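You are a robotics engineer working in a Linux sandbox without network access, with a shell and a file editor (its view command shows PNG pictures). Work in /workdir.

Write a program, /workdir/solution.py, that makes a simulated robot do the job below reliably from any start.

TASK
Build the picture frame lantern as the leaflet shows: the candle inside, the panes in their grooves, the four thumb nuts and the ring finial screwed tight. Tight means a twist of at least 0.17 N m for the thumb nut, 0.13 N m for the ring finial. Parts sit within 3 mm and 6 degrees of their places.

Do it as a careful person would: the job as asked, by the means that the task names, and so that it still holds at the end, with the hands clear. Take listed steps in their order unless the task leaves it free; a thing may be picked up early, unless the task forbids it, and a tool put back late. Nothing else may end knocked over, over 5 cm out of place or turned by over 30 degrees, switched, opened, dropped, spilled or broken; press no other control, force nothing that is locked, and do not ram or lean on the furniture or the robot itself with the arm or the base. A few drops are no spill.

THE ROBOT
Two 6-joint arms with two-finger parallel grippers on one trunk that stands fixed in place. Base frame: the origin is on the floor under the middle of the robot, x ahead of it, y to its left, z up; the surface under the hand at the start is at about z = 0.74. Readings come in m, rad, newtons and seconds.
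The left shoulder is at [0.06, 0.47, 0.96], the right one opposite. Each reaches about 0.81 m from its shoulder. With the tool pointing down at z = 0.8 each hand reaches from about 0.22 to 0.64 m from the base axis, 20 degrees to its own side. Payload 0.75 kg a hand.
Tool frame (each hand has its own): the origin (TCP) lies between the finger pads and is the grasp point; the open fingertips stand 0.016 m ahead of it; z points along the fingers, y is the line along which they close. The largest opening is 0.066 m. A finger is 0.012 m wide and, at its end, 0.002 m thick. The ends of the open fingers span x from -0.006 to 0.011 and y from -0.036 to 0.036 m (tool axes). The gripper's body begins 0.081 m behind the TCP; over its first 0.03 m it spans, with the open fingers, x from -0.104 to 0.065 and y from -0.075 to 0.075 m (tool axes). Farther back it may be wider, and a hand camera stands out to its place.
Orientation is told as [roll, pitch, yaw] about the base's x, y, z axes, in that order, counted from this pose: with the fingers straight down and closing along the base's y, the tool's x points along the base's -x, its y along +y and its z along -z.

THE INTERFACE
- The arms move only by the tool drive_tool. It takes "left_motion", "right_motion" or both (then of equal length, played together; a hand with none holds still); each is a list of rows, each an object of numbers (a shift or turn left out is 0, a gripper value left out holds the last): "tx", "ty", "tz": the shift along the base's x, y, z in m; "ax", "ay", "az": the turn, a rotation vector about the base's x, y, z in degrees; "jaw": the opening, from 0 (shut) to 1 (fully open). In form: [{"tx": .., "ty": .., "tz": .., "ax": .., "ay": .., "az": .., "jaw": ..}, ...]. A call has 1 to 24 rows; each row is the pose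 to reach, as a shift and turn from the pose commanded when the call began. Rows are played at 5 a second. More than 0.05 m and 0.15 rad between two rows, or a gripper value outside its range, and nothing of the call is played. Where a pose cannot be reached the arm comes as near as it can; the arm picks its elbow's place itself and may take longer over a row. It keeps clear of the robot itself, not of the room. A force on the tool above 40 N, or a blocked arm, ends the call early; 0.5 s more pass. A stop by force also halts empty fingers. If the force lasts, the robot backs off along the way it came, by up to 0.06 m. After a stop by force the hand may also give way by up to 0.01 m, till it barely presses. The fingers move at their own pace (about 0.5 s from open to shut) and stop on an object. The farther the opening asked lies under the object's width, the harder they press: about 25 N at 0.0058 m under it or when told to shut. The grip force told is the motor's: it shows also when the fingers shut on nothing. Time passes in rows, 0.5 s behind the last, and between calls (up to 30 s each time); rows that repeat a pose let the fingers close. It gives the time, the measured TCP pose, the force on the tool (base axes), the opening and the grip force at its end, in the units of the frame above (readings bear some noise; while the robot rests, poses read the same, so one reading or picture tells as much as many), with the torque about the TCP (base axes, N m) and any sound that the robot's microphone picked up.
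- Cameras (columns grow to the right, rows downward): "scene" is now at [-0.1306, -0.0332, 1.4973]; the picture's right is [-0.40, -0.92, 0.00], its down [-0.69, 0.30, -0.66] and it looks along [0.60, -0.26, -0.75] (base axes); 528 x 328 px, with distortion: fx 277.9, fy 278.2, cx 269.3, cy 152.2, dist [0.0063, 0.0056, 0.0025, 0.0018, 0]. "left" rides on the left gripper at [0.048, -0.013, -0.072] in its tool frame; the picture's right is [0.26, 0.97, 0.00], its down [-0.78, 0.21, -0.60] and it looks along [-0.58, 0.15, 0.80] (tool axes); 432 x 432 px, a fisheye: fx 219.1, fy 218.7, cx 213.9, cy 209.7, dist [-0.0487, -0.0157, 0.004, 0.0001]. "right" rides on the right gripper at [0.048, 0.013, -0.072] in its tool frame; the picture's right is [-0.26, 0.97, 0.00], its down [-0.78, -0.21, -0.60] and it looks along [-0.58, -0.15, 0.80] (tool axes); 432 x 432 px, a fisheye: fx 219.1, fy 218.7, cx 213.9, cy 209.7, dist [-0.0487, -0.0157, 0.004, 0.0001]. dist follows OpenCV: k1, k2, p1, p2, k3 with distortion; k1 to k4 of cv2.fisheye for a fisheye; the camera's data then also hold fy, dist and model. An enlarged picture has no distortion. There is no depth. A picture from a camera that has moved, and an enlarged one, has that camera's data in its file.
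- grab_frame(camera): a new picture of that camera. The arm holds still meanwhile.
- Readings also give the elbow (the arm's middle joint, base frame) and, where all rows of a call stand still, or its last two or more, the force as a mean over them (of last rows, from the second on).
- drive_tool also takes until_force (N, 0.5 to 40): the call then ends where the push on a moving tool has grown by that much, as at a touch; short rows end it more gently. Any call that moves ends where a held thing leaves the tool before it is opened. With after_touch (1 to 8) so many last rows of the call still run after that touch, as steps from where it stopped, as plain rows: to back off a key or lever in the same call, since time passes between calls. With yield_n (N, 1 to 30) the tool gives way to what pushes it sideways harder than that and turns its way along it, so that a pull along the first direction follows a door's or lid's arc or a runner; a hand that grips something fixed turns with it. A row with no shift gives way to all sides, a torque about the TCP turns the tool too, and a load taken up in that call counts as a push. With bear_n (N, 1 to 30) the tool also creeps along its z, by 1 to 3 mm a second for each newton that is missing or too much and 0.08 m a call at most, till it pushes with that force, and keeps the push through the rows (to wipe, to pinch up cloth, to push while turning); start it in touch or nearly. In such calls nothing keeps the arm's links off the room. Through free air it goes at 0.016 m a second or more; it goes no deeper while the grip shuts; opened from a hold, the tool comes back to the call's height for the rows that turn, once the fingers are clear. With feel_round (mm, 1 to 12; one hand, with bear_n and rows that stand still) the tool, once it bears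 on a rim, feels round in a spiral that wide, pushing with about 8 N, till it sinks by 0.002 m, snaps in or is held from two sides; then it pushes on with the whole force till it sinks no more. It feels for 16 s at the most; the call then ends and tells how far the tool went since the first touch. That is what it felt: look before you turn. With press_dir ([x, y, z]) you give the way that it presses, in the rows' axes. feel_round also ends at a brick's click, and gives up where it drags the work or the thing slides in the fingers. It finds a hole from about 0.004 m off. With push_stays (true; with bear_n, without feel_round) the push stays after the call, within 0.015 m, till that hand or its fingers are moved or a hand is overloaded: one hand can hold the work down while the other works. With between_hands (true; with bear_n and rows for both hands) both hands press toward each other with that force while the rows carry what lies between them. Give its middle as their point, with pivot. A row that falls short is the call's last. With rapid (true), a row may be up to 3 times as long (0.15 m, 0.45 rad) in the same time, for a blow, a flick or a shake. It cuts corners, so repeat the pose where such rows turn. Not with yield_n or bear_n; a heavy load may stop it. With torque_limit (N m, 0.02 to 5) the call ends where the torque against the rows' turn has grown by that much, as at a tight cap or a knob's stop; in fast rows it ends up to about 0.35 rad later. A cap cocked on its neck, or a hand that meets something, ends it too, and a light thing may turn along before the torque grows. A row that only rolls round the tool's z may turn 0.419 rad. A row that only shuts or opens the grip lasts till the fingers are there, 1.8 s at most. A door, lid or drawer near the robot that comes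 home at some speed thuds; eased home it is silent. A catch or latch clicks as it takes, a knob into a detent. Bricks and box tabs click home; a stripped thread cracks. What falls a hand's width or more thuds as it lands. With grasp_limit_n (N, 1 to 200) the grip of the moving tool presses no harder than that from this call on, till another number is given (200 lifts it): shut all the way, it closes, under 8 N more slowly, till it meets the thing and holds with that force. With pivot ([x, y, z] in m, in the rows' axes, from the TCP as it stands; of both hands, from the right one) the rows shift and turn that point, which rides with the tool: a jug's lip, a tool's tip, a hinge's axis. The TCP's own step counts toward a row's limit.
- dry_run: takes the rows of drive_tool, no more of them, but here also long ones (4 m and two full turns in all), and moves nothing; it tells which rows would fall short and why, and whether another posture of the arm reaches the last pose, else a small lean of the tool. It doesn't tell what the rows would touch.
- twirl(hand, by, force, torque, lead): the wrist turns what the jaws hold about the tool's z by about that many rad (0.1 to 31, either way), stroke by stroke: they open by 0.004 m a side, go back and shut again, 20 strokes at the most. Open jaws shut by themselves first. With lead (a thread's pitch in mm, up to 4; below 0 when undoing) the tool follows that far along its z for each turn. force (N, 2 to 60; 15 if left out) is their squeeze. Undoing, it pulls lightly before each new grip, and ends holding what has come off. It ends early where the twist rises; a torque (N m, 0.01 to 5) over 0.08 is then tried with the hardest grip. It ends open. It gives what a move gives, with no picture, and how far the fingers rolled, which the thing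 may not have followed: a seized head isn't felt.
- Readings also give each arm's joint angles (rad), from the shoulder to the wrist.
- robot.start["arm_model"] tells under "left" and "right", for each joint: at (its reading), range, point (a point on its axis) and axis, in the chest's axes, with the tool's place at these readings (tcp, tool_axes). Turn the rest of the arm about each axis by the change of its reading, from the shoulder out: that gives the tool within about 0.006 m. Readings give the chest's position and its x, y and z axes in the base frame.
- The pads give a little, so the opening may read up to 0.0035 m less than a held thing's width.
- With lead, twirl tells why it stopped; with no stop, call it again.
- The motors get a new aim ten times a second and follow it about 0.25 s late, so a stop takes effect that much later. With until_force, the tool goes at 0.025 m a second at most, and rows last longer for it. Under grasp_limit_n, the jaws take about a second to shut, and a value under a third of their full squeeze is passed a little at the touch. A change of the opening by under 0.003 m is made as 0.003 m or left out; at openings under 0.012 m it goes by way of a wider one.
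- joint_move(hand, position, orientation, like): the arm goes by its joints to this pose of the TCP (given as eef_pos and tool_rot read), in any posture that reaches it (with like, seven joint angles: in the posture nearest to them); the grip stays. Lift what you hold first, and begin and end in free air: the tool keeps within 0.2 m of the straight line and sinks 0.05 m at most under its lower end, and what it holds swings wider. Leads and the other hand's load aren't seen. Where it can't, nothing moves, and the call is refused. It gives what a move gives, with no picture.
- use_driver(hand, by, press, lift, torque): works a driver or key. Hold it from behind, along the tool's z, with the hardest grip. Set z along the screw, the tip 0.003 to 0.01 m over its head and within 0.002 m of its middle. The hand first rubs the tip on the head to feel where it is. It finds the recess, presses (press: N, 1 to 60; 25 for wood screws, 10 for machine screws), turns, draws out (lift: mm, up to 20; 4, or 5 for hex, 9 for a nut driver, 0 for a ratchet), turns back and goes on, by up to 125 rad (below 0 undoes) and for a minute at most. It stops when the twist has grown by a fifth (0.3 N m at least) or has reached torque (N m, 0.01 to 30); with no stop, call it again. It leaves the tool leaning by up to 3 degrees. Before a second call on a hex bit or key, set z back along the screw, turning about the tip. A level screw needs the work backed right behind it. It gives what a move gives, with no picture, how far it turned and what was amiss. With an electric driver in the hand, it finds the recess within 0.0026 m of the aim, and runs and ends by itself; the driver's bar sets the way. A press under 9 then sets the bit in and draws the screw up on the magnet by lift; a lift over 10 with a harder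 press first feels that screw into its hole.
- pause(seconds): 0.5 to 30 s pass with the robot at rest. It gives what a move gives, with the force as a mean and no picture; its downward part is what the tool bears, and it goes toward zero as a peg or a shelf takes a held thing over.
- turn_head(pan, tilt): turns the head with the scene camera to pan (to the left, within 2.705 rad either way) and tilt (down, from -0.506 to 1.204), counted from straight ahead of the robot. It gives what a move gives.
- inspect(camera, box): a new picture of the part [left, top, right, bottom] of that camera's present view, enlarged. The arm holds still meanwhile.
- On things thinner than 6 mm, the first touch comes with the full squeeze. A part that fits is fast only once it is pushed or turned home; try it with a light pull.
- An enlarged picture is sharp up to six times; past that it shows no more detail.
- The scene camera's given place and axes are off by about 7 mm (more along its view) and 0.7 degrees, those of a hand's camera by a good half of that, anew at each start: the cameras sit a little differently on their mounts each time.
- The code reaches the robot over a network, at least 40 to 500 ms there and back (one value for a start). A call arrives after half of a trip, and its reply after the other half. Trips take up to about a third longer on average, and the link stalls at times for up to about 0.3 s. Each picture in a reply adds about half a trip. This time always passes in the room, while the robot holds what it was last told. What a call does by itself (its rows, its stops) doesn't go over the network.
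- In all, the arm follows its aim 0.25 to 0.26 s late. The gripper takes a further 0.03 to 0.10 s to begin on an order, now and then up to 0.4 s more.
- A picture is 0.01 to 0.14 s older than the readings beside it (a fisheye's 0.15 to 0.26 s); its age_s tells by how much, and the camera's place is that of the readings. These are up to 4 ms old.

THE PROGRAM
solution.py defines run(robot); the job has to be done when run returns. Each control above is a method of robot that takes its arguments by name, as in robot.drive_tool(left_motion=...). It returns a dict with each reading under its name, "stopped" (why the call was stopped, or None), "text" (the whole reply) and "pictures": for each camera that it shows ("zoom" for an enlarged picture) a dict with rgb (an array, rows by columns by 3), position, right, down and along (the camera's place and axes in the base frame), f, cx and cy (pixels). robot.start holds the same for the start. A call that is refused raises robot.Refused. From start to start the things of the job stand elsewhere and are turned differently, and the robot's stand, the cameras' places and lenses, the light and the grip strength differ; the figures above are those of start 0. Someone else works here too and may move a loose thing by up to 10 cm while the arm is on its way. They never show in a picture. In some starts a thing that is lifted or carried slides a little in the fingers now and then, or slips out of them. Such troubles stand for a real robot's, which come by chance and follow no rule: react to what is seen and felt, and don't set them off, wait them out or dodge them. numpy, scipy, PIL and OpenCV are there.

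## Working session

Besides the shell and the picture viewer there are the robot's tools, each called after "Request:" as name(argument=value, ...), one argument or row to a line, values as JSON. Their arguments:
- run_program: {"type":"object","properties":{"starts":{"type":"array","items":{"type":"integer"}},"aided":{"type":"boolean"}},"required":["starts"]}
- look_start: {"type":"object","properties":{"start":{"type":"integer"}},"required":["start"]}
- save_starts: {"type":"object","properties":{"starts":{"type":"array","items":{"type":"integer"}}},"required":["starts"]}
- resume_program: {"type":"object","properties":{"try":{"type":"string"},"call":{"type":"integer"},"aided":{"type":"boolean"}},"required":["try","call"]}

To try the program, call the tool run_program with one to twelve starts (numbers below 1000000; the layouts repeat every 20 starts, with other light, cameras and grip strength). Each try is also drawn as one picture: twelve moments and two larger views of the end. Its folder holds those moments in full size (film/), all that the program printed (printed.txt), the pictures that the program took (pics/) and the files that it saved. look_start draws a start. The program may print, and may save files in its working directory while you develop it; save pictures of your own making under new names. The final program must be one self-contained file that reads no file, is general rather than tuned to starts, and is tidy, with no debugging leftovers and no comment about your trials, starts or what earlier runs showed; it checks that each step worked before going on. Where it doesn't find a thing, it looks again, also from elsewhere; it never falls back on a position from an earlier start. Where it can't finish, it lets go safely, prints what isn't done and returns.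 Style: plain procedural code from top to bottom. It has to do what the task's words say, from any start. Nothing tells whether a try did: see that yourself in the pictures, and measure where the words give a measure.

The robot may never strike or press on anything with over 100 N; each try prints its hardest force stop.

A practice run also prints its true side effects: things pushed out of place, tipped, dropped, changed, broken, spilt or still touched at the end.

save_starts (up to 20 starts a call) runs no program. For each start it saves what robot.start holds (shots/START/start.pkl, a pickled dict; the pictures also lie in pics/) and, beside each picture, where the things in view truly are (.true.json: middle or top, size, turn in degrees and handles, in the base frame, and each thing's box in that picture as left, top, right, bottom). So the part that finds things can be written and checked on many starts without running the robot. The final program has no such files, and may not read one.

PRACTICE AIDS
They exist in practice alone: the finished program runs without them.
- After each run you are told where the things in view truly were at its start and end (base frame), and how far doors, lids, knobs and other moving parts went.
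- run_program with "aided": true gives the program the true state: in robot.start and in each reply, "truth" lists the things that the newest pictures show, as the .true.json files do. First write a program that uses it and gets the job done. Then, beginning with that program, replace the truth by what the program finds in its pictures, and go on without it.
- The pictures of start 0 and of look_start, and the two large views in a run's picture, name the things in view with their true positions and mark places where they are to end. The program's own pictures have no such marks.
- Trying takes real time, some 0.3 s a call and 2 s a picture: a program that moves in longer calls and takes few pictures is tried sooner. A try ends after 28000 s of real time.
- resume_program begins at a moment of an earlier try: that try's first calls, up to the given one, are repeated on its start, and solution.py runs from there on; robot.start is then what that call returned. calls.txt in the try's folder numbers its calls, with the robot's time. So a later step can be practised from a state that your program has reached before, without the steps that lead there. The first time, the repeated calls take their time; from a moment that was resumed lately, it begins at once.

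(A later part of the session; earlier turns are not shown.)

```bash
cd /workdir; cat src/30_arm.py
```

```text
# ---------------------------------------------------------------- arms

JOINTS = [0, 1, 3, 4, 5, 6]
OPEN = 0.066
FINGERS_DOWN = frame(np.diag([-1.0, 1.0, -1.0]))
SLACK = np.array([6.0, 12.0, 5.0, 4.5, 2.0, 5.0]) * 1e-3  # how far friction lets each joint trail its aim
ENCODER_NOISE = 0.5e-3
CALIBRATION_DOUBT = np.r_[[0.04] * 6, [4 * MM] * 3, [0.008] * 3, [0.02] * 3, [0.01] * 3]


def make_arm(name, start):
    model, chest = start["arm_model"][name], np.array(start["chest position"])
    left, _, right = np.linalg.svd(np.array(model["tool_axes"]).T)
    arm = SimpleNamespace(
        name=name, at=np.array(model["at"])[JOINTS], limits=np.array(model["range"])[JOINTS],
        pivots=np.array(model["point"])[JOINTS] + chest, axes=unit(np.array(model["axis"])[JOINTS]),
        end=frame(left @ right, np.array(model["tcp"]) + chest),
        calibration=np.zeros(18), sightings=[], correction=np.zeros(6), sag=np.zeros(6),
        held=None, grip=None, lens=make_view(start["pictures"][name]))
    read_arm(arm, start)
    arm.aim = arm.joints.copy()
    arm.mount = inverse(forward(arm, arm.joints)[0]) @ arm.lens.told
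    return arm


def read_arm(arm, reply):
    told = frame(Rotation.from_euler("xyz", reply[arm.name + "_tool_rot"]).as_matrix(), reply[arm.name + "_eef_pos"])
    arm.joints = np.array(reply[arm.name + "_joint angles"])[JOINTS]
    pose, slope = forward(arm, arm.joints)
    scale = np.array([5, 5, 5, 1, 1, 1.0])
    slope, miss = slope * scale[:, None], gap(told @ FINGERS_DOWN, pose) * scale
    arm.joints += np.linalg.solve(slope.T @ slope + np.eye(6), slope.T @ miss)
    arm.opening, arm.squeeze = reply[arm.name + "_grip_width"], reply[arm.name + "_finger_force"]
    arm.force, arm.torque = np.array(reply[arm.name + "_ft_force"]), np.array(reply[arm.name + "_moment"])


def forward(arm, joints):
    """The tool's pose at these joint angles, and its slope with respect to them."""
    rotations = turn(arm.axes * (joints - arm.at)[:, None])
    pose, pivots, axes = np.eye(4), [], []
    for rotation, pivot, axis in zip(rotations, arm.pivots, arm.axes):
        pivots.append(apply(pose, pivot))
        axes.append(pose[:3, :3] @ axis)
        pose = pose @ frame(rotation, pivot - rotation @ pivot)
    pose = pose @ arm.end
    return pose, np.c_[np.cross(axes, pose[:3, 3] - pivots), axes].T


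def stand(arm):
    return nudge(np.eye(4), arm.calibration[12:])


def zeros(arm):
    return arm.calibration[:6] + arm.correction


def tool_pose(arm, joints=None):
    """Where the tool truly is."""
    return stand(arm) @ forward(arm, (arm.joints if joints is None else joints) + zeros(arm))[0]


def camera_mount(arm):
    return nudge(arm.mount, arm.calibration[6:12])


def solve_joints(arm, goal, joints):
    """The joint readings at which the tool is truly at goal, or None."""
    goal, joints = inverse(stand(arm)) @ goal, joints + zeros(arm)
    for _ in range(40):
        pose, slope = forward(arm, joints)
        miss = gap(goal, pose)
        if norm(miss) < 1e-6:
            joints = joints - zeros(arm)
            inside = (joints > arm.limits[:, 0] + 0.05) & (joints < arm.limits[:, 1] - 0.05)
            return joints if inside.all() and joints[2] > 0.3 else None
        step = np.linalg.solve(slope.T @ slope + 1e-6 * np.eye(6), slope.T @ miss)
        joints = joints + step * min(1, 0.4 / abs(step).max())
    return None


def camera_slopes(arm, joints):
    """The camera's pose and its slopes with respect to the joints and to the calibration."""
    tool, by_joints = forward(arm, joints + arm.calibration[:6])
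    camera = stand(arm) @ tool @ camera_mount(arm)
    by_joints[:3] += np.cross(by_joints[3:].T, apply(tool, camera_mount(arm)[:3, 3]) - tool[:3, 3]).T
    by_stand = np.eye(6)
    by_stand[:3, 3:] = np.cross(np.eye(3), camera[:3, 3]).T
    return camera, by_joints, np.c_[by_joints, np.kron(np.eye(2), tool[:3, :3]), by_stand]


def calibrate(arm):
    """Fits the joints' zeros, the camera's mount and the arm's stand to all camera poses seen so far."""
    for _ in range(3):
        total = np.diag(CALIBRATION_DOUBT ** -2)
        pull = -total @ arm.calibration
        for joints, seen in arm.sightings:
            camera, by_joints, slope = camera_slopes(arm, joints)
            weight = np.linalg.inv(np.linalg.inv(seen.certainty) + by_joints @ by_joints.T * ENCODER_NOISE ** 2)
            miss = gap(seen.pose, camera)
            weight /= 1 + miss @ weight @ miss / 30
            total += slope.T @ weight @ slope
            pull += slope.T @ weight @ miss
        arm.calibration += np.linalg.solve(total, pull)


def command(name, **arguments):
    reply = getattr(S.robot, name)(**arguments)
    for arm in S.arms:
        if arm.name + "_eef_pos" in reply:
            read_arm(arm, reply)
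            if arm.held is not None:
                arm.held.pose = tool_pose(arm) @ inverse(arm.grip)
    return reply


def drive(arm, aims, jaw=None, **options):
    """Plays joint aims as the rows of one call; tells whether all of them were played."""
    start = forward(arm, arm.aim)[0]
    rows = []
    for aim in aims:
        step = gap(forward(arm, aim)[0], start)
        rows.append(dict(zip(("tx", "ty", "tz", "ax", "ay", "az"), map(float, np.r_[step[:3], step[3:] / DEG]))))
        if jaw is not None:
            rows[-1]["jaw"] = float(np.clip(jaw / OPEN, 0, 1))
    reply = command("drive_tool", **{arm.name + "_motion": rows}, **options)
    done = not reply["stopped"] and "out of reach" not in reply["text"]
    arm.aim = aims[-1].copy() if done else arm.joints.copy()
    return done


def take_over(arm):
    """Rows count from the commanded pose. A move to a stated pose, the present one, makes that known."""
    pose, arm.aim = forward(arm, arm.joints)[0], arm.joints.copy()
    orientation = Rotation.from_matrix((pose @ FINGERS_DOWN)[:3, :3]).as_euler("xyz")
    reply = command("joint_move", hand=arm.name, position=pose[:3, 3].tolist(), orientation=orientation.tolist(),
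            like=np.insert(arm.joints, 2, 0).tolist())
    note("take_over", (arm.aim - arm.joints) * 1000, [l for l in reply["text"].split("\n") if not l.startswith(("left", "right", "chest", "head"))])


def reach(arm, goal):
    """The joint readings for a tool pose in the arm's usual posture, or None."""
    wrist = apply(goal, -0.2 * Z) - arm.pivots[1]
    if norm(wrist) > 0.62:
        return None
    bearing = np.arctan2(wrist[1], wrist[0])
    seed = np.array([bearing, 0.4, 1.3, 0, 1.4, 0])
    miss = gap(goal, tool_pose(arm, seed))
    seed[5] = np.clip(miss[3:] @ forward(arm, seed)[1][3:, 5], -2.9, 2.9)
    return solve_joints(arm, goal, seed)


def straight(arm, goal):
    """The joint path on which the tool goes straight to goal."""
    path = [arm.joints]
    start = tool_pose(arm, path[0])
    step = gap(goal, start)
    count = int(max(norm(step[:3]) / 0.01, norm(step[3:]) / 0.1)) + 1
    for number in range(1, count + 1):
        path.append(solve_joints(arm, nudge(start, step * number / count), path[-1]))
        if path[-1] is None:
            raise Trouble("a pose is out of reach")
    return path[1:]


def follow(arm, path, jaw=None, pace=1.0, **options):
    """Moves along a joint path, easing out. Each joint is led by what its friction holds it back."""
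    corners = np.array([arm.joints, *path])
    fine = np.concatenate([np.linspace(a, b, int(abs(b - a).max() / 0.05) + 1, endpoint=False)
                           for a, b in zip(corners, corners[1:])] + [corners[-1:]])
    poses = [forward(arm, joints)[0] for joints in fine]
    steps = np.array([gap(b, a) for a, b in zip(poses, poses[1:])])
    time = np.r_[0, np.cumsum(np.maximum(norm(steps[:, :3]) / 0.03 / pace, norm(steps[:, 3:]) / 0.1) + 1e-9)]
    ticks = time[-1] * (1 - np.linspace(1, 0, int(1.4 * time[-1]) + 3) ** 1.4)
    rows = np.array([np.interp(ticks, time, column) for column in fine.T]).T
    aims, lead, ways = [], arm.aim - corners[0], np.zeros(6)
    for before, joints in zip(rows, rows[1:]):
        ways = np.where(abs(joints - before) > 2e-4, np.sign(joints - before), ways)
        aims.append(joints + np.where(ways == 0, lead, arm.sag + ways * SLACK))
    aims += [aims[-1]] * 2
    for first in range(0, len(aims), 24):
        if not drive(arm, aims[first:first + 24], jaw, **options):
            return False
    return True


def learn_sag(arm, ways):
    """Learns where the joints rest about their aim, after a free move in these directions."""
    surprise = abs(ways) * (arm.aim - arm.joints - ways * SLACK - arm.sag)
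    arm.sag += surprise - np.clip(0.35 * surprise, -1.5e-3, 1.5e-3)
    _sag(arm, ways)


def move(arm, path, jaw=None, pace=1.0):
    """Follows a path through free air."""
    before = ([arm.joints] + list(path))[-2]
    if not follow(arm, path, jaw, pace):
        raise Trouble(f"the {arm.name} arm was stopped on its way")
    learn_sag(arm, np.sign(path[-1] - before) * (abs(path[-1] - before) > 0.004))
```

```bash
cd /workdir; cat src/40_looks.py src/50_plan.py
```

```text
# ---------------------------------------------------------------- the scene camera

TABLE = 0.74


def box_around(view, points, least=0):
    """The part of a picture that holds the points, at least so many pixels wide."""
    pixels, size = project(view, points), np.array(view.rgb.shape[1::-1])
    half = np.maximum((np.ptp(pixels, axis=0) / size).max() * size, least * size / size[0]) / 2
    half = np.minimum(half, size / 2 - 2)
    middle = np.clip((pixels.min(0) + pixels.max(0)) / 2, half + 1, size - half - 1)
    return [int(value) for value in np.r_[middle - half, middle + half]]


def enlarge(camera, box):
    return make_view(command("inspect", camera=camera, box=box)["pictures"]["zoom"])


def mat_corners(view, height, spacing):
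    """The corners of the largest blue patch on the table, or None."""
    x, y = np.meshgrid(np.arange(0.1, 0.9, spacing), np.arange(-0.9, 0.9, spacing))
    points = np.stack([x, y, np.full(x.shape, height)], -1)
    pixels = project(view, points)
    blue = is_blue(pick_pixels(cv2.GaussianBlur(view.rgb, (0, 0), 1.0), pixels)) & in_picture(view, pixels)
    patches = ndimage.label(ndimage.binary_opening(ndimage.binary_closing(blue, iterations=2), iterations=2))[0]
    sizes = np.bincount(patches.ravel())[1:]
    if sizes.max(initial=0) * spacing ** 2 < 0.03:
        return None
    corners = cv2.boxPoints(cv2.minAreaRect(points[patches == sizes.argmax() + 1][:, :2].astype(np.float32)))
    return np.c_[corners, np.full(4, height)]


def panorama():
    """One sharp scene picture of the mat and what stands on it, put together from enlarged ones."""
    size, zoom = np.array(S.scene.rgb.shape[1::-1]), 1100 / S.scene.focal[0]
    rim = S.mat + 0.02 * unit(S.mat - S.mat.mean(0))
    spots = np.linspace(np.linspace(rim[0], rim[1], 30), np.linspace(rim[3], rim[2], 30), 30).reshape(-1, 3)
    pixels = np.clip(project(S.scene, np.r_[spots, spots + 0.15 * Z]), 4, size - 5)
    low, high, middle = pixels.min(0), pixels.max(0), pixels.mean(0)
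    view = SimpleNamespace(**{**vars(S.scene), "focal": S.scene.focal * zoom, "centre": (S.scene.centre - low) * zoom})
    view.rgb = np.zeros((*((high - low) * zoom).astype(int)[::-1], 3), np.float32)
    half = size / zoom / 2
    cells = ((pixels - low) / (high - low + 1e-6) * np.ceil((high - low) / half / 2)).astype(int) @ [1, 100]
    groups = [pixels[cells == cell] for cell in np.unique(cells)]
    for group in sorted(groups, key=lambda group: norm(group.mean(0) - middle)):
        at = np.clip(middle, group.max(0) - half, group.min(0) + half)
        tile = enlarge("scene", [int(value) for value in np.r_[at - half - 3, at + half + 4]])
        scale = view.focal / tile.focal
        warp = np.c_[np.diag(scale), view.centre - scale * tile.centre]
        rgb, cover = (cv2.warpAffine(image, warp, view.rgb.shape[1::-1], flags=cv2.INTER_CUBIC)
                      for image in (tile.rgb, np.pad(np.ones(np.array(tile.rgb.shape[:2]) - 4), 2)))
        both, fresh = (cover > 0.5) & (view.rgb[..., 2] > 0), (cover > 0.5) & (view.rgb[..., 2] == 0)
        gain = np.median(view.rgb[both] / rgb[both].clip(1), 0) if both.any() else 1
        view.rgb[fresh] = (gain * rgb[fresh]).clip(1)
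    return view


def find_mat():
    """Turns the head to the mat and sets up the world frame on its grid; gives a picture of it."""
    for pan in (0.0, -0.6, 0.6):
        command("turn_head", pan=pan, tilt=0.95)
        S.scene = make_view(command("grab_frame", camera="scene")["pictures"]["scene"])
        S.mat = mat_corners(S.scene, TABLE, 4 * MM)
        if S.mat is None:
            continue
        way = S.mat.mean(0) + 0.05 * Z - S.scene.pose[:3, 3]
        command("turn_head", pan=float(np.arctan2(way[1], way[0])), tilt=float(np.arctan2(-way[2], norm(way[:2]))))
        S.scene = make_view(command("grab_frame", camera="scene")["pictures"]["scene"])
        view = panorama()
        if level_on_grid(view):
            return view
    raise Trouble("the mat is not in sight")


def level_on_grid(view):
    sight, planes = grid_points(view, 1.0)
    lines = np.cross(planes @ view.pose[:3, :3].T, Z)
    S.grid = shift(z=TABLE) @ spin(np.angle(np.exp(4j * np.arctan2(lines[:, 1], lines[:, 0])).sum()) / 4)
    seen = fit_grid(sight, planes, view.focal[0], view.told, True)
    if seen is None:
        return False
    centre = S.mat.mean(0)
    told = view.told @ inverse(seen.pose)
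    level = shift(*apply(told, centre)) @ spin(heading(told)) @ shift(*-centre)
    S.grid, S.scene.pose = level @ S.grid, level @ seen.pose
    view.pose = S.scene.pose
    S.mat = mat_corners(view, S.grid[2, 3], 2 * MM)
    return S.mat is not None


# ---------------------------------------------------------------- finding parts

def silhouette(view, form, pose):
    mask = np.zeros(view.rgb.shape[:2], np.uint8)
    for hull in form.hulls:
        cv2.fillConvexPoly(mask, cv2.convexHull(project(view, apply(pose, hull)).round().astype(np.int32)), 1)
    return mask > 0


def colour_masks(view):
    """Where dark, brass and pale parts may be."""
    rgb = view.plain
    blue = is_blue(rgb)
    mat = np.median(rgb[blue], 0)
    dark = rgb.max(-1) < 0.5 * mat[2]
    brass = rgb[..., 2] / mat[2] < 0.6 * rgb[..., 1] / mat[1]
    return {"dark": dark & ~brass, "brass": brass, "pale": ~blue & ~ndimage.binary_erosion(dark, iterations=3)}


def edge_maps(view):
    """For eight directions, how surely an edge runs across it close to each pixel."""
    gx, gy = edge_slopes(view)
    angles = np.arange(8) * np.pi / 8
    sizes = [norm(gx * np.float32(np.cos(angle)) + gy * np.float32(np.sin(angle))) for angle in angles]
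    contrast = (np.array(sizes) - np.roll(sizes, 4, 0)).clip(0) / (view.plain.mean(-1) + 40)
    return ndimage.gaussian_filter(contrast ** 2 / (contrast ** 2 + 0.04 ** 2), (0, 0.7, 0.7))


def nearest_pixels(view, points):
    pixels = project(view, points).round().astype(int)
    return pixels[..., 1].clip(0, view.rgb.shape[0] - 1), pixels[..., 0].clip(0, view.rgb.shape[1] - 1)


def edge_score(view, maps, form, pose, shifts):
    """How well a shape's edges meet the picture's, for each of some small shifts."""
    _, points, across = visible_edges(view, form, pose, [])
    if len(points) < 12:
        return np.zeros(len(shifts))
    points, across = points[::len(points) // 100 + 1], across[::len(points) // 100 + 1]
    along = project(view, points + MM * np.cross(across, unit(points - view.pose[:3, 3]))) - project(view, points)
    direction = np.round(np.arctan2(along[:, 0], -along[:, 1]) * 8 / np.pi).astype(int) % 8
    return maps[(direction, *nearest_pixels(view, points + shifts[:, None]))].mean(1)


def candidates(view, maps, coloured, part_kind, rest, spots):
    """Likely poses of a part that lies as in rest, as pairs of score and pose."""
    form, found = part_kind.form, []
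    period = part_kind.period if tilt(rest) < 0.1 else 2 * np.pi
    inner = np.random.default_rng(0).permutation(form.inner)[:32]
    allowed, fill = ndimage.binary_dilation(coloured, iterations=2), ndimage.gaussian_filter(coloured * 1.0, 0.8)
    for yaw in np.arange(0, period + 1e-6, 3.5 * MM / form.radius):
        pose, places, misses = spin(yaw) @ rest, spots, np.zeros(len(spots), int)
        for number, point in enumerate(apply(pose, inner[:14])):
            misses = misses + ~allowed[nearest_pixels(view, places + point)]
            places, misses = places[misses <= number // 5], misses[misses <= number // 5]
        cells = np.floor(places[:, 0] / 0.1) * 100 + np.floor(places[:, 1] / 0.1)
        for cell in np.unique(cells):
            group = places[cells == cell]
            scores = edge_score(view, maps, form, shift(*group.mean(0)) @ pose, group - group.mean(0))
            scores *= fill[nearest_pixels(view, group[:, None] + apply(pose, inner))].mean(1)
            scores *= silhouette(view, form, shift(*group.mean(0)) @ pose).sum() ** 0.5
            for _ in range(2):
                best = group[scores.argmax()]
                found.append((scores.max(), shift(*best) @ pose))
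                scores = scores * (norm(group - best) > 0.015)
    return found


def search(view, part_kind, rests, known):
    """Looks for parts of a kind all over the mat, apart from the known ones; gives the best fit or None."""
    if not hasattr(view, "maps"):
        view.maps, view.masks = edge_maps(view), colour_masks(view)
    taken = np.zeros(view.rgb.shape[:2], bool)
    for part in known:
        taken |= silhouette(view, part.kind.form, part.pose)
    coloured = view.masks[part_kind.colour] | taken
    maps = view.maps * ~ndimage.binary_dilation(taken, iterations=1)
    low, high = S.mat.min(0), S.mat.max(0)
    x, y = np.meshgrid(np.arange(low[0], high[0], 2 * MM), np.arange(low[1], high[1], 2 * MM))
    spots = np.c_[x.ravel(), y.ravel(), np.full(x.size, S.grid[2, 3])]
    found = [pair for rest in rests for pair in candidates(view, maps, coloured, part_kind, rest, spots)]
    guesses = []
    for _, pose in sorted(found, key=lambda pair: -pair[0]):
        if len(guesses) < 5 and all(norm(gap(pose, other)[:3]) > 0.006 for other in guesses):
            guesses.append(pose)
    others = [(part.kind.form, part.pose, 1.5 * MM) for part in known]
    fits = [fit_shape([(view, others)], part_kind.form, pose, spread(1.5, 0.3, 0.6, 3)) for pose in guesses]
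    for fit in fits:
        own = silhouette(view, part_kind.form, fit.pose)
        fit.share *= np.sqrt((coloured & own & ~taken).sum() / max((own & ~taken).sum(), 0.7 * own.sum(), 1))
        fit.area = own.sum()
    return max((fit for fit in fits if fit.share > 0.3), key=lambda fit: fit.share * fit.area ** 0.5, default=None)


def survey(view):
    """Finds all the parts of the kit."""
    S.parts = []
    for part_kind in KINDS:
        for _ in range(part_kind.count):
            fit = search(view, part_kind, [shift(z=height) for height in part_kind.heights], S.parts)
            if fit is None:
                raise Trouble(f"a {part_kind.name} is not in sight")
            note("found", part_kind.name, fit.share, fit.pose[:3, 3] * 1000, heading(fit.pose) / DEG)
            S.parts.append(SimpleNamespace(kind=part_kind, pose=fit.pose, built=part_kind is BASE))


# ---------------------------------------------------------------- the hand cameras

GRID_BOX = [110, 25, 320, 235]


def hand_shapes(tool, opening, margin):
    fingers = [tool @ spin(angle) @ shift(y=opening / 2) for angle in (0, np.pi)]
    return [(FINGER, pose, margin) for pose in fingers] + [(PALM, tool, margin)]


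def in_the_way(parts, own=None):
    """What may hide some parts from the scene camera, or from the camera of the arm own."""
    others = [(other.kind.form, other.pose, 0.5 * MM) for other in S.parts if all(other is not p for p in parts)]
    for arm in S.arms:
        shapes = hand_shapes(tool_pose(arm), arm.opening, 1.0 * MM if arm is own else 3 * MM)
        others += shapes[:2] if arm is own else shapes
    return others


def hand_view(arm, box):
    view = enlarge(arm.name, box)
    view.pose = tool_pose(arm) @ camera_mount(arm)
    return view


def close_up(arm, points):
    """An enlarged picture of the points, from the arm's camera or, with no arm, from the scene camera."""
    if arm is None:
        view = enlarge("scene", box_around(S.scene, points, 88))
        view.pose = S.scene.pose
        return view
    arm.lens.pose = tool_pose(arm) @ camera_mount(arm)
    ahead = unit(points - arm.lens.pose[:3, 3]) @ arm.lens.pose[:3, 2] > 0.62
    return hand_view(arm, box_around(arm.lens, points[ahead], 72) if ahead.any() else GRID_BOX)


def read_grid(view, rough=False):
    points = grid_points(view)
    return fit_grid(*points, view.focal[0], view.pose, rough) or fit_grid(*points, view.focal[0], view.pose, True)


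def look(arm):
    """Corrects the joint readings by a picture of the grid; gives the picture."""
    view = hand_view(arm, GRID_BOX)
    seen = read_grid(view)
    if seen is not None:
        camera, slope, _ = camera_slopes(arm, arm.joints)
        weighted = slope.T @ seen.certainty
        total = weighted @ slope + np.eye(6) / (3 * ENCODER_NOISE) ** 2
        correction = np.linalg.solve(total, weighted @ gap(seen.pose, camera))
        note("look", correction * 1000, len(seen.miss), seen.miss.std() * 1000)
        if abs(correction).max() < 0.02:
            arm.correction = correction
            view.pose = tool_pose(arm) @ camera_mount(arm)
            view.seen = seen
    return view


def learn_from(arm, seen):
    arm.sightings.append((arm.joints.copy(), seen))
    calibrate(arm)
    arm.correction = np.zeros(6)
    for axis in (0, 1):
        lines, misses = seen.line[seen.axis == axis], seen.miss[seen.axis == axis]
        S.misprint[axis] += 0.4 * np.bincount(lines, misses, 200) / (np.bincount(lines, minlength=200) + 60)


def grid_cell(view):
    """The grid repeats: this gives the shift of the camera, by whole cells, at which the parts fit its picture."""
    cells = np.array([[x, y, 0] for x in range(-2, 3) for y in range(-2, 3)]) @ S.grid[:3, :3].T * GRID
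    near = np.array([[x, y, 0] for x in (-1, 0, 1) for y in (-1, 0, 1)]) * 0.7 * MM
    maps, votes = edge_maps(view), np.zeros(len(cells))
    for part in S.parts:
        scores = edge_score(view, maps, part.kind.form, part.pose, (near - cells[:, None]).reshape(-1, 3))
        votes += scores.reshape(len(cells), -1).max(1) ** 2
    second, first = np.sort(votes)[-2:]
    note("cell", cells[votes.argmax()], first, second)
    return cells[votes.argmax()] if first > 1.3 * second else None


def park(arm):
    """Takes the hand to its own side, out of the scene camera's view of the mat."""
    move(arm, [reach(arm, shift(0.32, arm.pivots[0][1], 1.05) @ FINGERS_DOWN)])


def calibrate_arm(arm):
    """Looks at the mat from many poses."""
    middle, side = S.mat.mean(0), np.sign(arm.pivots[0][1])
    across = np.clip(side * np.array([0.08, 0.2, 0.32]), S.mat[:, 1].min() + 0.1, S.mat[:, 1].max() - 0.1)
    stops = [(1, 0, 0, 0), (0, 60, -20, -20), (2, 130, 25, -10), (1, 90, 0, 25), (0, 20, -10, -30), (2, -40, -25, 15),
             (1, -120, 25, -15), (0, -80, -25, -5), (2, -10, 5, -30), (1, 30, 20, 10), (0, -30, -15, -15)]
    for place, yaw, roll, pitch in stops:
        lean = frame(turn(np.array([-side * roll, pitch, 0]) * DEG) @ turn(yaw * DEG * Z))
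        joints = reach(arm, shift(middle[0], across[place], middle[2]) @ lean @ shift(z=0.25) @ FINGERS_DOWN)
        if joints is None:
            continue
        move(arm, [joints])
        view = hand_view(arm, GRID_BOX)
        seen = read_grid(view, True)
        if seen is None:
            continue
        view.pose = seen.pose
        cell = grid_cell(view)
        if cell is not None:
            seen.pose = shift(*cell) @ seen.pose
            note("cal", gap(seen.pose, camera_slopes(arm, arm.joints)[0]) * 1000, len(seen.miss))
            learn_from(arm, seen)
    note("calibration", arm.name, arm.calibration * 1000)
    if len(arm.sightings) < 5:
        raise Trouble(f"the {arm.name} camera does not make out the mat")


# ---------------------------------------------------------------- planning

BITE = 11 * MM  # how far ahead of the TCP the fingertips hold a thing
SPARE = 16 * MM  # how much wider than a part the fingers open
STRETCH = 0.601  # the farthest that the wrist is taken from the shoulder


def inside(points, form, pose, margin):
    local = apply(inverse(pose), points)
    local = local[norm(local - form.middle) < form.radius + margin]
    return len(local) > 0 and any((local @ planes[:, :3].T + planes[:, 3] < margin).all(1).any()
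                                  for planes in form.solids)


def collides(shapes, parts):
    """Whether shapes, each with its pose and margin, meet the table, what stands behind the mat, or parts."""
    for form, pose, margin in shapes:
        skin = apply(pose, form.skin)
        if skin[:, 2].min() < S.grid[2, 3] + margin or (skin[:, 0] - 0.15 * (skin[:, 2] - TABLE)).max() > S.mat[:, 0].max() + 0.02:
            return True
        for part in parts:
            other = part.kind.form
            if norm(apply(pose, form.middle) - apply(part.pose, other.middle)) < form.radius + other.radius + margin:
                if inside(skin, other, part.pose, margin) or inside(apply(part.pose, other.skin), form, pose, margin):
                    return True
    return False


def lowest(form, pose):
    return apply(pose, form.corners)[:, 2].min()


def clear_height(held):
    return 0.02 + max(apply(part.pose, part.kind.form.corners)[:, 2].max() for part in S.parts if part is not held)


def column(arm, tool, rise, spacing=0.015):
    """Tool poses from tool upward. They bend toward the shoulder where the arm could not reach."""
    poses = []
    for height in np.linspace(0, max(rise, 0), int(max(rise, 0) / spacing) + 2):
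        pose = shift(z=height) @ tool
        wrist = apply(pose, -0.2 * Z) - apply(stand(arm), arm.pivots[1])
        excess = max(norm(wrist[:2]) - np.sqrt(STRETCH ** 2 - wrist[2] ** 2), 0)
        poses.append(shift(*-excess * unit(wrist[:2])) @ pose)
    return poses


def access(arm, part, pose, grip, upright):
    """The cost of putting a part at pose, or taking it from there, going straight for upright; inf if it can't be."""
    tool, form = pose @ grip, part.kind.form
    if tilt(tool @ FINGERS_DOWN) > 52 * DEG or abs(tool[2, 1]) > 0.3:
        return np.inf
    wrists = np.array([apply(shift(z=height) @ tool, -0.2 * Z) for height in (0, upright)])
    stretch = norm(wrists - apply(stand(arm), arm.pivots[1])).max()
    joints = reach(arm, tool) if stretch < STRETCH else None
    if joints is None or abs(joints[5]) > 2.7 or joints[4] < 0.35:
        return np.inf
    others = [other for other in S.parts if other is not part]
    for step in column(arm, tool, max(clear_height(part) - lowest(form, pose), upright)):
        shapes = hand_shapes(step, min(part.kind.width + SPARE, OPEN), 0.4 * MM)[:2] + [(PALM, step, 6 * MM)]
        if norm(step[:2, 3] - tool[:2, 3]) > MM:
            shapes.append((form, step @ inverse(grip), 8 * MM))
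        if collides(shapes, others):
            return np.inf
    return tilt(tool @ FINGERS_DOWN) / (10 * DEG) + 0.3 * abs(heading(tool @ FINGERS_DOWN)) + max(stretch - 0.57, 0) / 0.008


def turns(part_kind):
    return [spin(angle) for angle in np.arange(0, 2 * np.pi - 1e-6, part_kind.period or 15 * DEG)]


def plan(arm, part, source, target, entry, leans):
    """The best way to take a part from source to target: its cost, the grip and the turned target; or None."""
    best, hold = None, shift(*part.kind.hold)
    flips = [spin(0), spin(np.pi)] if part.kind.hold[1] else [spin(0)]
    for lean in [side * angle * DEG for angle in leans for side in ((1, -1) if angle else (1,))]:
        if best is not None and best[0] < 2 * abs(lean) / (10 * DEG):
            break
        for flip in flips:
            grip = hold @ flip @ spin(lean, Y) @ shift(z=BITE) @ FINGERS_DOWN
            takes = [access(arm, part, source @ twist, grip, 0.03) for twist in turns(part.kind)]
            if min(takes) < np.inf:
                puts = [access(arm, part, target @ twist, grip, entry + 0.012) for twist in turns(part.kind)]
                if min(takes) + min(puts) < (np.inf if best is None else best[0]):
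                    best = (min(takes) + min(puts), grip, source @ turns(part.kind)[np.argmin(takes)],
                            target @ turns(part.kind)[np.argmin(puts)])
    return best and SimpleNamespace(cost=best[0], grip=best[1], source=best[2], target=best[3])


def free_spots(view, part):
    """Places on the mat with room for a part."""
    form, step = part.kind.form, 4 * MM
    x, y = np.meshgrid(*(np.arange(S.mat[:, axis].min() - 0.01, S.mat[:, axis].max() + 0.01, step) for axis in (0, 1)))
    points = np.stack([x, y, np.full(x.shape, S.grid[2, 3])], -1)
    edge_slopes(view)
    bare = is_blue(view.plain)
    if part.pose[2, 3] < S.grid[2, 3] + 2 * MM:
        bare |= ndimage.binary_dilation(silhouette(view, form, part.pose), iterations=3)
    bare = ndimage.binary_closing(bare, iterations=2)[nearest_pixels(view, points)]
    room = ndimage.distance_transform_cdt(bare) * step
    return points[::4, ::4][room[::4, ::4] > abs(form.corners[:, :2]).max() + 0.012]
```

```bash
cd /workdir; cat src/60_hand.py src/70_job.py
```

```text
# ---------------------------------------------------------------- moving a hand

HOVER = 3.5 * MM  # the gap at which a part is lined up over its place
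DROP = 10 * MM  # the length of a short descent
RUN_UP = np.array([5, 8, 8, -10, 8, 10]) * 1e-3


def way_up(arm, tool):
    """The tool poses from tool up to where the hand and what it holds pass over everything."""
    low = apply(tool, 0.016 * Z)[2]
    if arm.held is not None:
        low = min(low, lowest(arm.held.kind.form, tool @ inverse(arm.grip)))
    return column(arm, tool, clear_height(arm.held) - low)


def joint_path(arm, poses, joints):
    path = []
    for pose in poses:
        joints = solve_joints(arm, pose, joints)
        if joints is None:
            raise Trouble("a pose is out of reach")
        path.append(joints)
    return path


def rise(arm):
    poses = way_up(arm, tool_pose(arm))
    if poses[-1][2, 3] - poses[0][2, 3] > 4 * MM:
        move(arm, joint_path(arm, poses[1:], arm.joints))


def travel(arm, goal, jaw=None):
    """Goes up, over everything, and down to goal."""
    rise(arm)
    joints = reach(arm, goal)
    if joints is None:
        raise Trouble("a pose is out of reach")
    move(arm, joint_path(arm, way_up(arm, goal), joints)[::-1], jaw)


def withdraw(arm):
    rise(arm)
    park(arm)


def swoop(arm, goal, height):
    """Comes down on goal from a height above it, and gives the side from which each joint arrived.

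    Small steps make the joints stick and jump. A brisk descent, with a run-up also for the joints that
    it hardly turns, lands in the same place each time.
    """
    path = np.array(joint_path(arm, column(arm, goal, height, 5.5 * MM), arm.joints))[::-1]
    total = path[-1] - path[0]
    ways = np.where(abs(total) < 0.25 * abs(RUN_UP) * height / DROP, np.sign(RUN_UP), np.sign(total))
    run_up = ways * np.maximum(abs(RUN_UP) - ways * total * min(DROP / height, 1), 0)
    path[:2] -= np.outer([1, 0.5], run_up)
    back = path[0] - arm.joints
    top = np.where(abs(back) < 1e-3, arm.aim, path[0] + arm.sag + np.sign(back) * SLACK)
    count = int(max(norm(gap(tool_pose(arm, top), tool_pose(arm, arm.aim)) / [0.015, 0.015, 0.015, 0.1, 0.1, 0.1]), 1))
    aims = [*np.linspace(arm.aim, top, count + 1)[1:], top, *(path + arm.sag + ways * SLACK)]
    for first in range(0, len(aims), 23):
        if not drive(arm, aims[first:first + 23] + aims[first:first + 23][-1:]):
            raise Trouble(f"the {arm.name} arm was stopped on its way")
    return ways


def settle(arm, goal, tip, within, level, height=DROP):
    """Comes down on goal until a point in the tool's frame lands there, within so much sideways and level in height."""
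    for attempt in range(4):
        learn_sag(arm, swoop(arm, goal, DROP if attempt else height))
        miss, ease = gap(goal @ shift(*tip), tool_pose(arm) @ shift(*tip)), 1 + attempt / 4
        note("settle", attempt, miss * 1000, arm.sag * 1000)
        if norm(miss[:2]) < within * ease and abs(miss[2]) < level * ease and norm(miss[3:]) < 0.02 * ease:
            return


def set_jaw(arm, opening, **options):
    drive(arm, [arm.aim] * 3, opening, **options)


def unload(arm):
    """Lets the arm stop pushing on what it touches."""
    drive(arm, [arm.joints + arm.sag])


# ---------------------------------------------------------------- measuring parts

def sights(arm, parts, scene=True):
    """Close pictures of parts, from the arm's camera and the scene camera, with what hides them."""
    points = np.concatenate([apply(part.pose, part.kind.form.corners) for part in parts])
    points = np.r_[points + 5 * MM, points - 5 * MM]
    views = [(close_up(arm, points), in_the_way(parts, arm))]
    return views + [(close_up(None, points), in_the_way(parts))] if scene else views


def refit(part, views, doubt, about=None):
    doubt = doubt * [1, 1, 1, 1, 1, 1 if part.kind.period else 1e-3]
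    fit = fit_shape(views, part.kind.form, part.pose, doubt, about)
    note("fit", part.kind.name, fit.shares, gap(fit.pose, part.pose) * 1000)
    shot(part.kind.name, views, part.kind.form, fit.pose)
    return fit


def check_hold(arm):
    """Makes sure that the hand still holds its part."""
    if not -4.5 * MM < arm.opening - arm.held.kind.width < 2.5 * MM:
        name, arm.held = arm.held.kind.name, None
        raise Trouble(f"the {name} is not in the hand")


def measure_grip(arm):
    """Measures how the part sits in the hand, as it may have slid; gives how far it had."""
    check_hold(arm)
    look(arm)
    part, tool = arm.held, tool_pose(arm)
    part.pose = tool @ inverse(arm.grip)
    views, pads = sights(arm, [part]), tool @ shift(z=BITE)
    fit = refit(part, views, np.r_[0.4 * MM, 0.2 * MM, 0.3 * MM, np.array([0.4, 0.8, 0.4]) * DEG], pads)
    slid = refit(part, views, np.r_[2.5 * MM, 0.4 * MM, 3.5 * MM, np.array([1, 4, 1]) * DEG], pads)
    if slid.share > fit.share + 0.04:
        fit = slid
    if fit.shares[0] < 0.25:
        raise Trouble(f"the {part.kind.name} sits askew in the hand")
    moved = norm(gap(fit.pose, part.pose)[:3])
    part.pose, arm.grip = fit.pose, inverse(fit.pose) @ tool
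    return moved


# ---------------------------------------------------------------- taking and putting

def upright(pose):
    return shift(*pose[:3, 3]) @ spin(heading(pose))


def pick(arm, part, way):
    part.pose = way.source
    opening = min(part.kind.width + SPARE, OPEN)
    above = apply(part.pose, part.kind.form.corners)[:, 2].max() - apply(part.pose, part.kind.hold)[2] + 0.02
    travel(arm, column(arm, upright(part.pose) @ way.grip, above)[-1], opening)
    view = look(arm)
    if view.seen is not None:
        learn_from(arm, view.seen)
    doubt = spread(2, 1.5 if len(part.kind.heights) > 1 else 0.3, 0.6, 3)
    doubt[3] = 2.5 * DEG if part.kind is PANE else doubt[3]
    fit = refit(part, sights(arm, [part]), doubt, part.pose)
    if fit.shares[0] < 0.35:
        raise Trouble(f"the {part.kind.name} is not where it was")
    part.pose = upright(fit.pose)
    goal, pads = part.pose @ way.grip, BITE * Z
    top = column(arm, goal, above)[-1]
    if norm(gap(top @ shift(*pads), tool_pose(arm) @ shift(*pads))[:3]) > 3 * MM:
        settle(arm, top, pads, 2 * MM, 4 * MM)
    settle(arm, goal, pads, 1.0 * MM, part.kind.leeway, above)
    set_jaw(arm, 0)
    standing, arm.held, arm.grip = part.pose, part, way.grip
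    note("closed", part.kind.name, arm.opening * 1000, arm.squeeze)
    check_hold(arm)
    look(arm)
    part.pose = standing
    part.pose = refit(part, sights(arm, [part], False), spread(1, 0.15, 0.6, 2)).pose
    arm.grip = inverse(part.pose) @ tool_pose(arm)
    note("grip", gap(inverse(arm.grip), inverse(way.grip)) * 1000)
    rise(arm)
    check_hold(arm)


def height_over(arm, target):
    return (tool_pose(arm) @ inverse(arm.grip))[2, 3] - target[2, 3]


def wiggle(arm, radius):
    """Circles a little while the held part leans lightly on a rim, so that it finds its way in."""
    pose, angles = shift(z=-5 * MM) @ tool_pose(arm), np.arange(20) * np.pi / 4
    poses = [spin(angle)[:3, 0] * radius * (0.5 + 0.033 * angle) for angle in angles] + [np.zeros(3)] * 2
    aims = [solve_joints(arm, shift(*aside) @ pose, arm.joints) for aside in poses]
    drive(arm, [arm.joints + arm.sag] + [aim + arm.sag for aim in aims if aim is not None])
    note("wiggle", radius * 1000, arm.force)


def lower(arm, target):
    """Lowers the held part into its place and presses on it; tells whether the hand got there."""
    wiggled = False
    while height_over(arm, target) > 1.2 * MM:
        height = height_over(arm, target)
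        goal = max(height - 0.035, 0.01) if height > 0.018 else -3 * MM
        follow(arm, straight(arm, shift(z=goal) @ target @ arm.grip), pace=0.4)
        note("lower", goal * 1000, gap(tool_pose(arm) @ inverse(arm.grip), target) * 1000, arm.force)
        check_hold(arm)
        if height_over(arm, target) > (goal + 6 * MM if goal > 0 else 1.2 * MM):
            if wiggled:
                return False
            wiggle(arm, 4 * MM)
            wiggled = True
    return True


def let_go(arm):
    unload(arm)
    part, arm.held = arm.held, None
    set_jaw(arm, min(part.kind.width + SPARE, OPEN))


# ---------------------------------------------------------------- the job

def place(part_kind, x, y, z, entry, within, yaw=0, on=BASE):
    """A part's place on the base or the roof. It starts to enter at the height entry, and has to be lined up within."""
    return SimpleNamespace(kind=part_kind, on=on, pose=shift(x * MM, y * MM, z * MM) @ spin(yaw * DEG),
                           entry=(entry - z) * MM, within=within * MM)


LEAFLET = [
    place(CUP, 0, 0, 12, 18, 0.5),
    place(RING, 0, 0, 18, 38, 0.9),
    place(CANDLE, 0, 0, 16, 38, 0.8),
    *[place(POST, x, y, 12, 145, 0.8) for x, y in RODS[[2, 1, 3, 0]]],
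    *[place(PANE, x, y, 18, 128, 0.4, 90 if x else 0) for x, y in ((50, 0), (0, 50), (0, -50), (-50, 0))],
    place(CROWN, 0, 0, 128, 145, 0.6),
    *[place(NUT, x, y, 136, 145, 0.5) for x, y in RODS[[2, 1, 3, 0]]],
    place(ROOF, 0, 0, 129, 136, 0.5),
    place(HOOD, 0, 0, 49, 70, 0.7, on=ROOF),
    place(FINIAL, 0, 0, 61, 70, 0.5, on=ROOF),
]


def the(part_kind):
    return next(part for part in S.parts if part.kind is part_kind)


def bring_near(part, target, entry):
    """Stands a part on a free spot of the mat from where the building arm can put it in its place."""
    for arm in S.arms:
        withdraw(arm)
    view = panorama()
    spots = free_spots(view, part)
    shoulders = [arm.pivots[1] for arm in S.arms if arm is S.builder or norm(arm.pivots[1] - part.pose[:3, 3]) < norm(S.builder.pivots[1] - part.pose[:3, 3])]
    spots = sorted(spots, key=lambda spot: norm(spot - np.array(shoulders)).max())
    for spot in spots[:60:3]:
        stand_in = shift(*spot) @ spin(heading(S.grid))
        if plan(S.builder, part, stand_in, target, entry, (0, 10, 20)) is None:
            continue
        for arm in sorted(S.arms, key=lambda arm: norm(arm.pivots[1] - part.pose[:3, 3])):
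            way = plan(arm, part, part.pose, stand_in, 0.01, (0, 10, 20, 30, 40, 50))
            if way is not None:
                note("relay", arm.name, spot, way.cost)
                pick(arm, part, way)
                put_down(arm, way.target)
                withdraw(arm)
                return
    raise Trouble(f"the {part.kind.name} cannot be reached")


def put_down(arm, target):
    part = arm.held
    travel(arm, shift(z=0.015) @ target @ arm.grip)
    measure_grip(arm)
    swoop(arm, shift(z=-2 * MM) @ target @ arm.grip, 0.017)
    lower(arm, target)
    let_go(arm)
    part.pose = shift(z=target[2, 3] - part.pose[2, 3]) @ upright(part.pose)


def measure_seat(arm, step):
    """Measures anew where the lantern stands, or the roof on it."""
    built = [part for part in S.parts if part.built]
    parts = [the(ROOF)] if step.on is ROOF else [part for part in built if part.kind in (BASE, POST, CROWN)]
    views, form, before = sights(arm, parts), joined(parts), parts[0].pose
    fit = fit_shape(views, form, before, spread(1.5, 0.5, 0.3, 1.5) if step.on is ROOF else spread(1.5, 0.05, 0.02, 1.5))
    note("seat", fit.shares, gap(fit.pose, before) * 1000)
    shot("seat", views, form, fit.pose)
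    if fit.share < 0.35:
        raise Trouble(f"the {parts[0].kind.name} is not where it was")
    for part in built if step.on is BASE else [part for part in built if part.kind in (ROOF, HOOD)]:
        part.pose = fit.pose @ inverse(before) @ part.pose


def enter(arm, step, target, rehearse):
    """Lines the held part up and dips it into the mouth of its place; tells whether it went in."""
    if rehearse:
        settle(arm, shift(z=step.entry + HOVER) @ target @ arm.grip, inverse(arm.grip)[:3, 3], 2 * step.within, 2 * MM)
    goal = max(step.entry - 6 * MM, -2 * MM) if step.entry > 0.01 or step.kind in (NUT, FINIAL) else -2 * MM
    swoop(arm, shift(z=goal) @ target @ arm.grip, step.entry + HOVER + DROP - goal)
    note("dip", gap(tool_pose(arm) @ inverse(arm.grip), shift(z=step.entry) @ target) * 1000, arm.force)
    return height_over(arm, target) < step.entry - (1.5 * MM if step.kind in (NUT, FINIAL) else 3 * MM)


def insert(arm, step, twist):
    """Puts the held part into its place, or onto the start of its thread; gives that place."""
    part, chance = arm.held, np.random.default_rng(0)
    for attempt in range(6):
        measure_grip(arm)
        measure_seat(arm, step)
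        target = the(step.on).pose @ step.pose @ twist
        aside = shift(*chance.normal(size=2) * min(attempt, 2) * 0.35 * MM)
        if enter(arm, step, aside @ target, True) or enter(arm, step, inverse(aside) @ target, False):
            if step.kind in (NUT, FINIAL):
                return target
            if lower(arm, target):
                measure_grip(arm)
                note("PLACED", part.kind.name, gap(part.pose, target) * 1000)
                if height_over(arm, target) < 1.5 * MM:
                    return target
        clear = column(arm, tool_pose(arm), step.entry + 8 * MM - height_over(arm, target))
        move(arm, joint_path(arm, clear[1:], arm.joints), pace=0.6)
    raise Trouble(f"the {part.kind.name} does not go in")


def roll(arm, angle, rate, sink=0.0, **options):
    """Rolls the wrist by angle at rate a row, pressing down by sink; tells whether it got all the way."""
    start = arm.joints + arm.sag
    if sink:
        step = solve_joints(arm, shift(z=-sink) @ tool_pose(arm), arm.joints) - arm.joints
        start = start + step + np.sign(step) * SLACK * (abs(step) > 0.3 * abs(step).max())
    count = int(np.ceil(abs(angle) / rate))
    done = drive(arm, [start + np.eye(6)[5] * angle * number / count for number in range(count + 1)], **options)
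    note("roll", round(angle, 2), done, arm.joints[5], arm.torque, arm.force, arm.opening * 1000, arm.squeeze)
    return done


def loosen_hand(arm, target):
    """Opens the hand round the screwed part, rolls the wrist back and measures the part; gives its height."""
    part, period = arm.held, arm.held.kind.period
    arm.held = None
    drive(arm, [arm.joints + arm.sag] * 3, np.ptp(part.kind.form.corners[:, 0]) + 0.014)
    back = (arm.joints[5] + 2.7) // period * period if period else arm.joints[5] + 2.6
    if back > 0.1:
        roll(arm, -back, 0.4)
    part.pose = upright(part.pose) @ spin(back)
    fit = refit(part, sights(arm, [part], False), spread(1.5, 1.5, 0.3, 6))
    if fit.share < 0.3:
        raise Trouble(f"the {part.kind.name} is off its thread")
    part.pose = upright(fit.pose)
    note("HEIGHT", gap(part.pose, target) * 1000)
    return part.pose[2, 3] - target[2, 3]


def take_anew(arm, part, grip, opening):
    settle(arm, part.pose @ grip, BITE * Z, 0.8 * MM, 1.5 * MM)
    set_jaw(arm, opening)
    arm.held, arm.grip = part, inverse(part.pose) @ tool_pose(arm)


def screw(arm, step, target):
    part, height = arm.held, step.entry
    grip = shift(*part.kind.hold) @ shift(z=BITE + MM) @ FINGERS_DOWN
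    for number in range(24):
        span = min(part.kind.period or 5.5, 2.9 - arm.joints[5])
        free = roll(arm, span, 0.4 if height > 1.3 * MM else 0.25, 1.5 * MM, torque_limit=0.1)
        before, height = height, loosen_hand(arm, target)
        if height < 1.0 * MM and (not free or before - height < 0.1 * MM):
            break
        take_anew(arm, part, grip, part.kind.width - 4 * MM)
    checkpoint("tighten")
    take_anew(arm, part, grip, 0)
    for limit in (0.15, 0.2, 0.25):
        roll(arm, 1.0, 0.05, 3 * MM, torque_limit=limit)
    loosen_hand(arm, target)
    measure_seat(arm, step)


def install(step):
    arm, threaded = S.builder, step.kind in (NUT, FINIAL)
    part = min((part for part in S.parts if part.kind is step.kind and not part.built),
               key=lambda part: norm(part.pose[:3, 3] - the(BASE).pose[:3, 3]))
    target = the(step.on).pose @ step.pose
    way = plan(arm, part, part.pose, target, step.entry, (0,) if threaded else (0, 10, 20))
    if way is None:
        bring_near(part, target, step.entry)
        way = plan(arm, part, part.pose, target, step.entry, (0,) if threaded else (0, 10, 20, 30))
    note("PLAN", part.kind.name, way.cost, heading(way.source @ way.grip @ FINGERS_DOWN) / DEG, heading(way.target @ way.grip @ FINGERS_DOWN) / DEG, tilt(way.grip @ FINGERS_DOWN) / DEG)
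    pick(arm, part, way)
    if threaded:
        way.target = way.target @ spin(reach(arm, way.target @ way.grip)[5] + 2.6)
    travel(arm, column(arm, way.target @ arm.grip, step.entry + 0.008)[-1])
    checkpoint("hover")
    target = insert(arm, step, inverse(target) @ way.target)
    part.pose, part.built = target, True
    if threaded:
        checkpoint("screw")
        screw(arm, step, target)
        rise(arm)
        take_over(arm)
    else:
        let_go(arm)
        part.pose = target
        rise(arm)
```

```bash
cd /workdir; cat dev/devtools.py dev/e4.py dev/lg.sh dev/mont.py
```

```text
import pickle, time, os
np.set_printoptions(precision=2, suppress=True, linewidth=250)
_T0 = time.time(); _N = [0, 0.0, 0]
def note(*a):
    with open('log.txt', 'a') as f:
        print(f'[{_N[0]} {_N[1]:.0f}s]', *[round(float(x), 2) if isinstance(x, (float, np.floating)) else x for x in a], file=f)
_command = command
def command(name, **k):
    r = _command(name, **k); _N[0] += 1; _keep(name, k, r); _N[1] = r.get('time_s', _N[1])
    if name == 'twirl' or r.get('stopped') or 'sound' in r.get('text', '').lower() or 'out of reach' in r.get('text', ''): note('REPLY', name, r.get('stopped'), r['text'].split('left_eef_pos')[0][:400].replace('\n', ' | '), r.get('sound'))
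    return r
def shot(tag, views, form, pose, size=400):
    ims = []
    for view, others in views:
        _, p, _ = visible_edges(view, form, pose, others)
        allp = project(view, apply(pose, form.corners)); lo = np.maximum(allp.min(0) - 12, 0); hi = np.minimum(allp.max(0) + 12, view.rgb.shape[1::-1])
        if (hi - lo).min() < 10: lo, hi = np.zeros(2), np.array(view.rgb.shape[1::-1])
        k = size / (hi - lo).max(); M = np.c_[np.eye(2) * k, size / 2 - k * (lo + hi) / 2]
        im = cv2.warpAffine(view.rgb.clip(0, 255).astype(np.uint8), M, (size, size), flags=cv2.INTER_CUBIC)
        for u in project(view, p) * k + M[:, 2] if len(p) else []: cv2.circle(im, (int(u[0] * 16), int(u[1] * 16)), 16, (255, 0, 0), -1, cv2.LINE_AA, 4)
        ims.append(im)
    os.makedirs('shots', exist_ok=True); _N[2] += 1
    cv2.imwrite(f'shots/{_N[0]:04d}_{tag}.jpg'.replace(' ', '_'), np.concatenate(ims, 1)[..., ::-1])
class _P(pickle.Pickler):
    def persistent_id(self, o):
        for k in KINDS:
            if o is k: return k.name
class _U(pickle.Unpickler):
    def persistent_load(self, n): return [k for k in KINDS if k.name == n][0]
def checkpoint(tag):
    _P(open(f'cp_{_N[0]:04d}_{tag}.pkl'.replace(' ', '_'), 'wb')).dump(({k: v for k, v in vars(S).items() if k != 'robot'}, _N[0]))
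def restore(path):
    d, n = _U(open(path, 'rb')).load(); vars(S).update(d); _N[0] = n
def _keep(name, k, r):
    d = {a: b for a, b in r.items() if a not in ('pictures', 'truth', 'arm_model')}
    d['pictures'] = {c: {**p, 'rgb': cv2.imencode('.png', np.asarray(p['rgb'], np.uint8), [cv2.IMWRITE_PNG_COMPRESSION, 1])[1]} for c, p in (r.get('pictures') or {}).items()}
    if not os.environ.get('REPLAY'): pickle.dump((name, k, d), open('replies.pkl', 'ab'))
def _sag(arm, ways): pickle.dump((arm.name, _N[0], ways, arm.aim - arm.joints, arm.joints.copy(), arm.held and arm.held.kind.name), open('sag.pkl', 'ab'))
def run(robot):
    S.robot=robot
    cfg=eval(open('/workdir/dev/cfg.txt').read())
    if cfg.get('from'): restore(cfg['from'])
    else:
        S.misprint=np.zeros((2,200))
        S.arms=[make_arm(n,robot.start) for n in('left','right')]
        for arm in S.arms: take_over(arm); park(arm)
        survey(find_mat())
        for arm in S.arms: calibrate_arm(arm); park(arm)
    S.builder=S.arms[1]; S.done=getattr(S,'done',0)
    try:
        while S.done<cfg['until']:
            checkpoint(f'step{S.done}'); install(LEAFLET[S.done]); S.done+=1
        checkpoint(f'step{S.done}')
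    except Trouble as e: print('TROUBLE',e); note('TROUBLE',e)
    print(round(time.time()-_T0),_N)
#!/bin/bash
# short view of a run's log
grep -v "\] look\|\] inch\|\] cal\|\] cell\|\] found" /workdir/runs/$1*/log.txt | sed 's/  */ /g' | cut -c1-${2:-150}
import sys
from PIL import Image
def mont(files,out,cols=2,scale=1.0):
    ims=[Image.open(f).convert('RGB') for f in files]
    ims=[i.resize((int(i.width*scale),int(i.height*scale)),Image.LANCZOS) for i in ims]
    w=max(i.width for i in ims);h=max(i.height for i in ims)
    rows=(len(ims)+cols-1)//cols
    W=Image.new('RGB',(w*cols,h*rows))
    for k,i in enumerate(ims): W.paste(i,((k%cols)*w,(k//cols)*h))
    W.save(out)
if __name__=='__main__':
    mont(sys.argv[4:],sys.argv[1],int(sys.argv[2]),float(sys.argv[3]))
```

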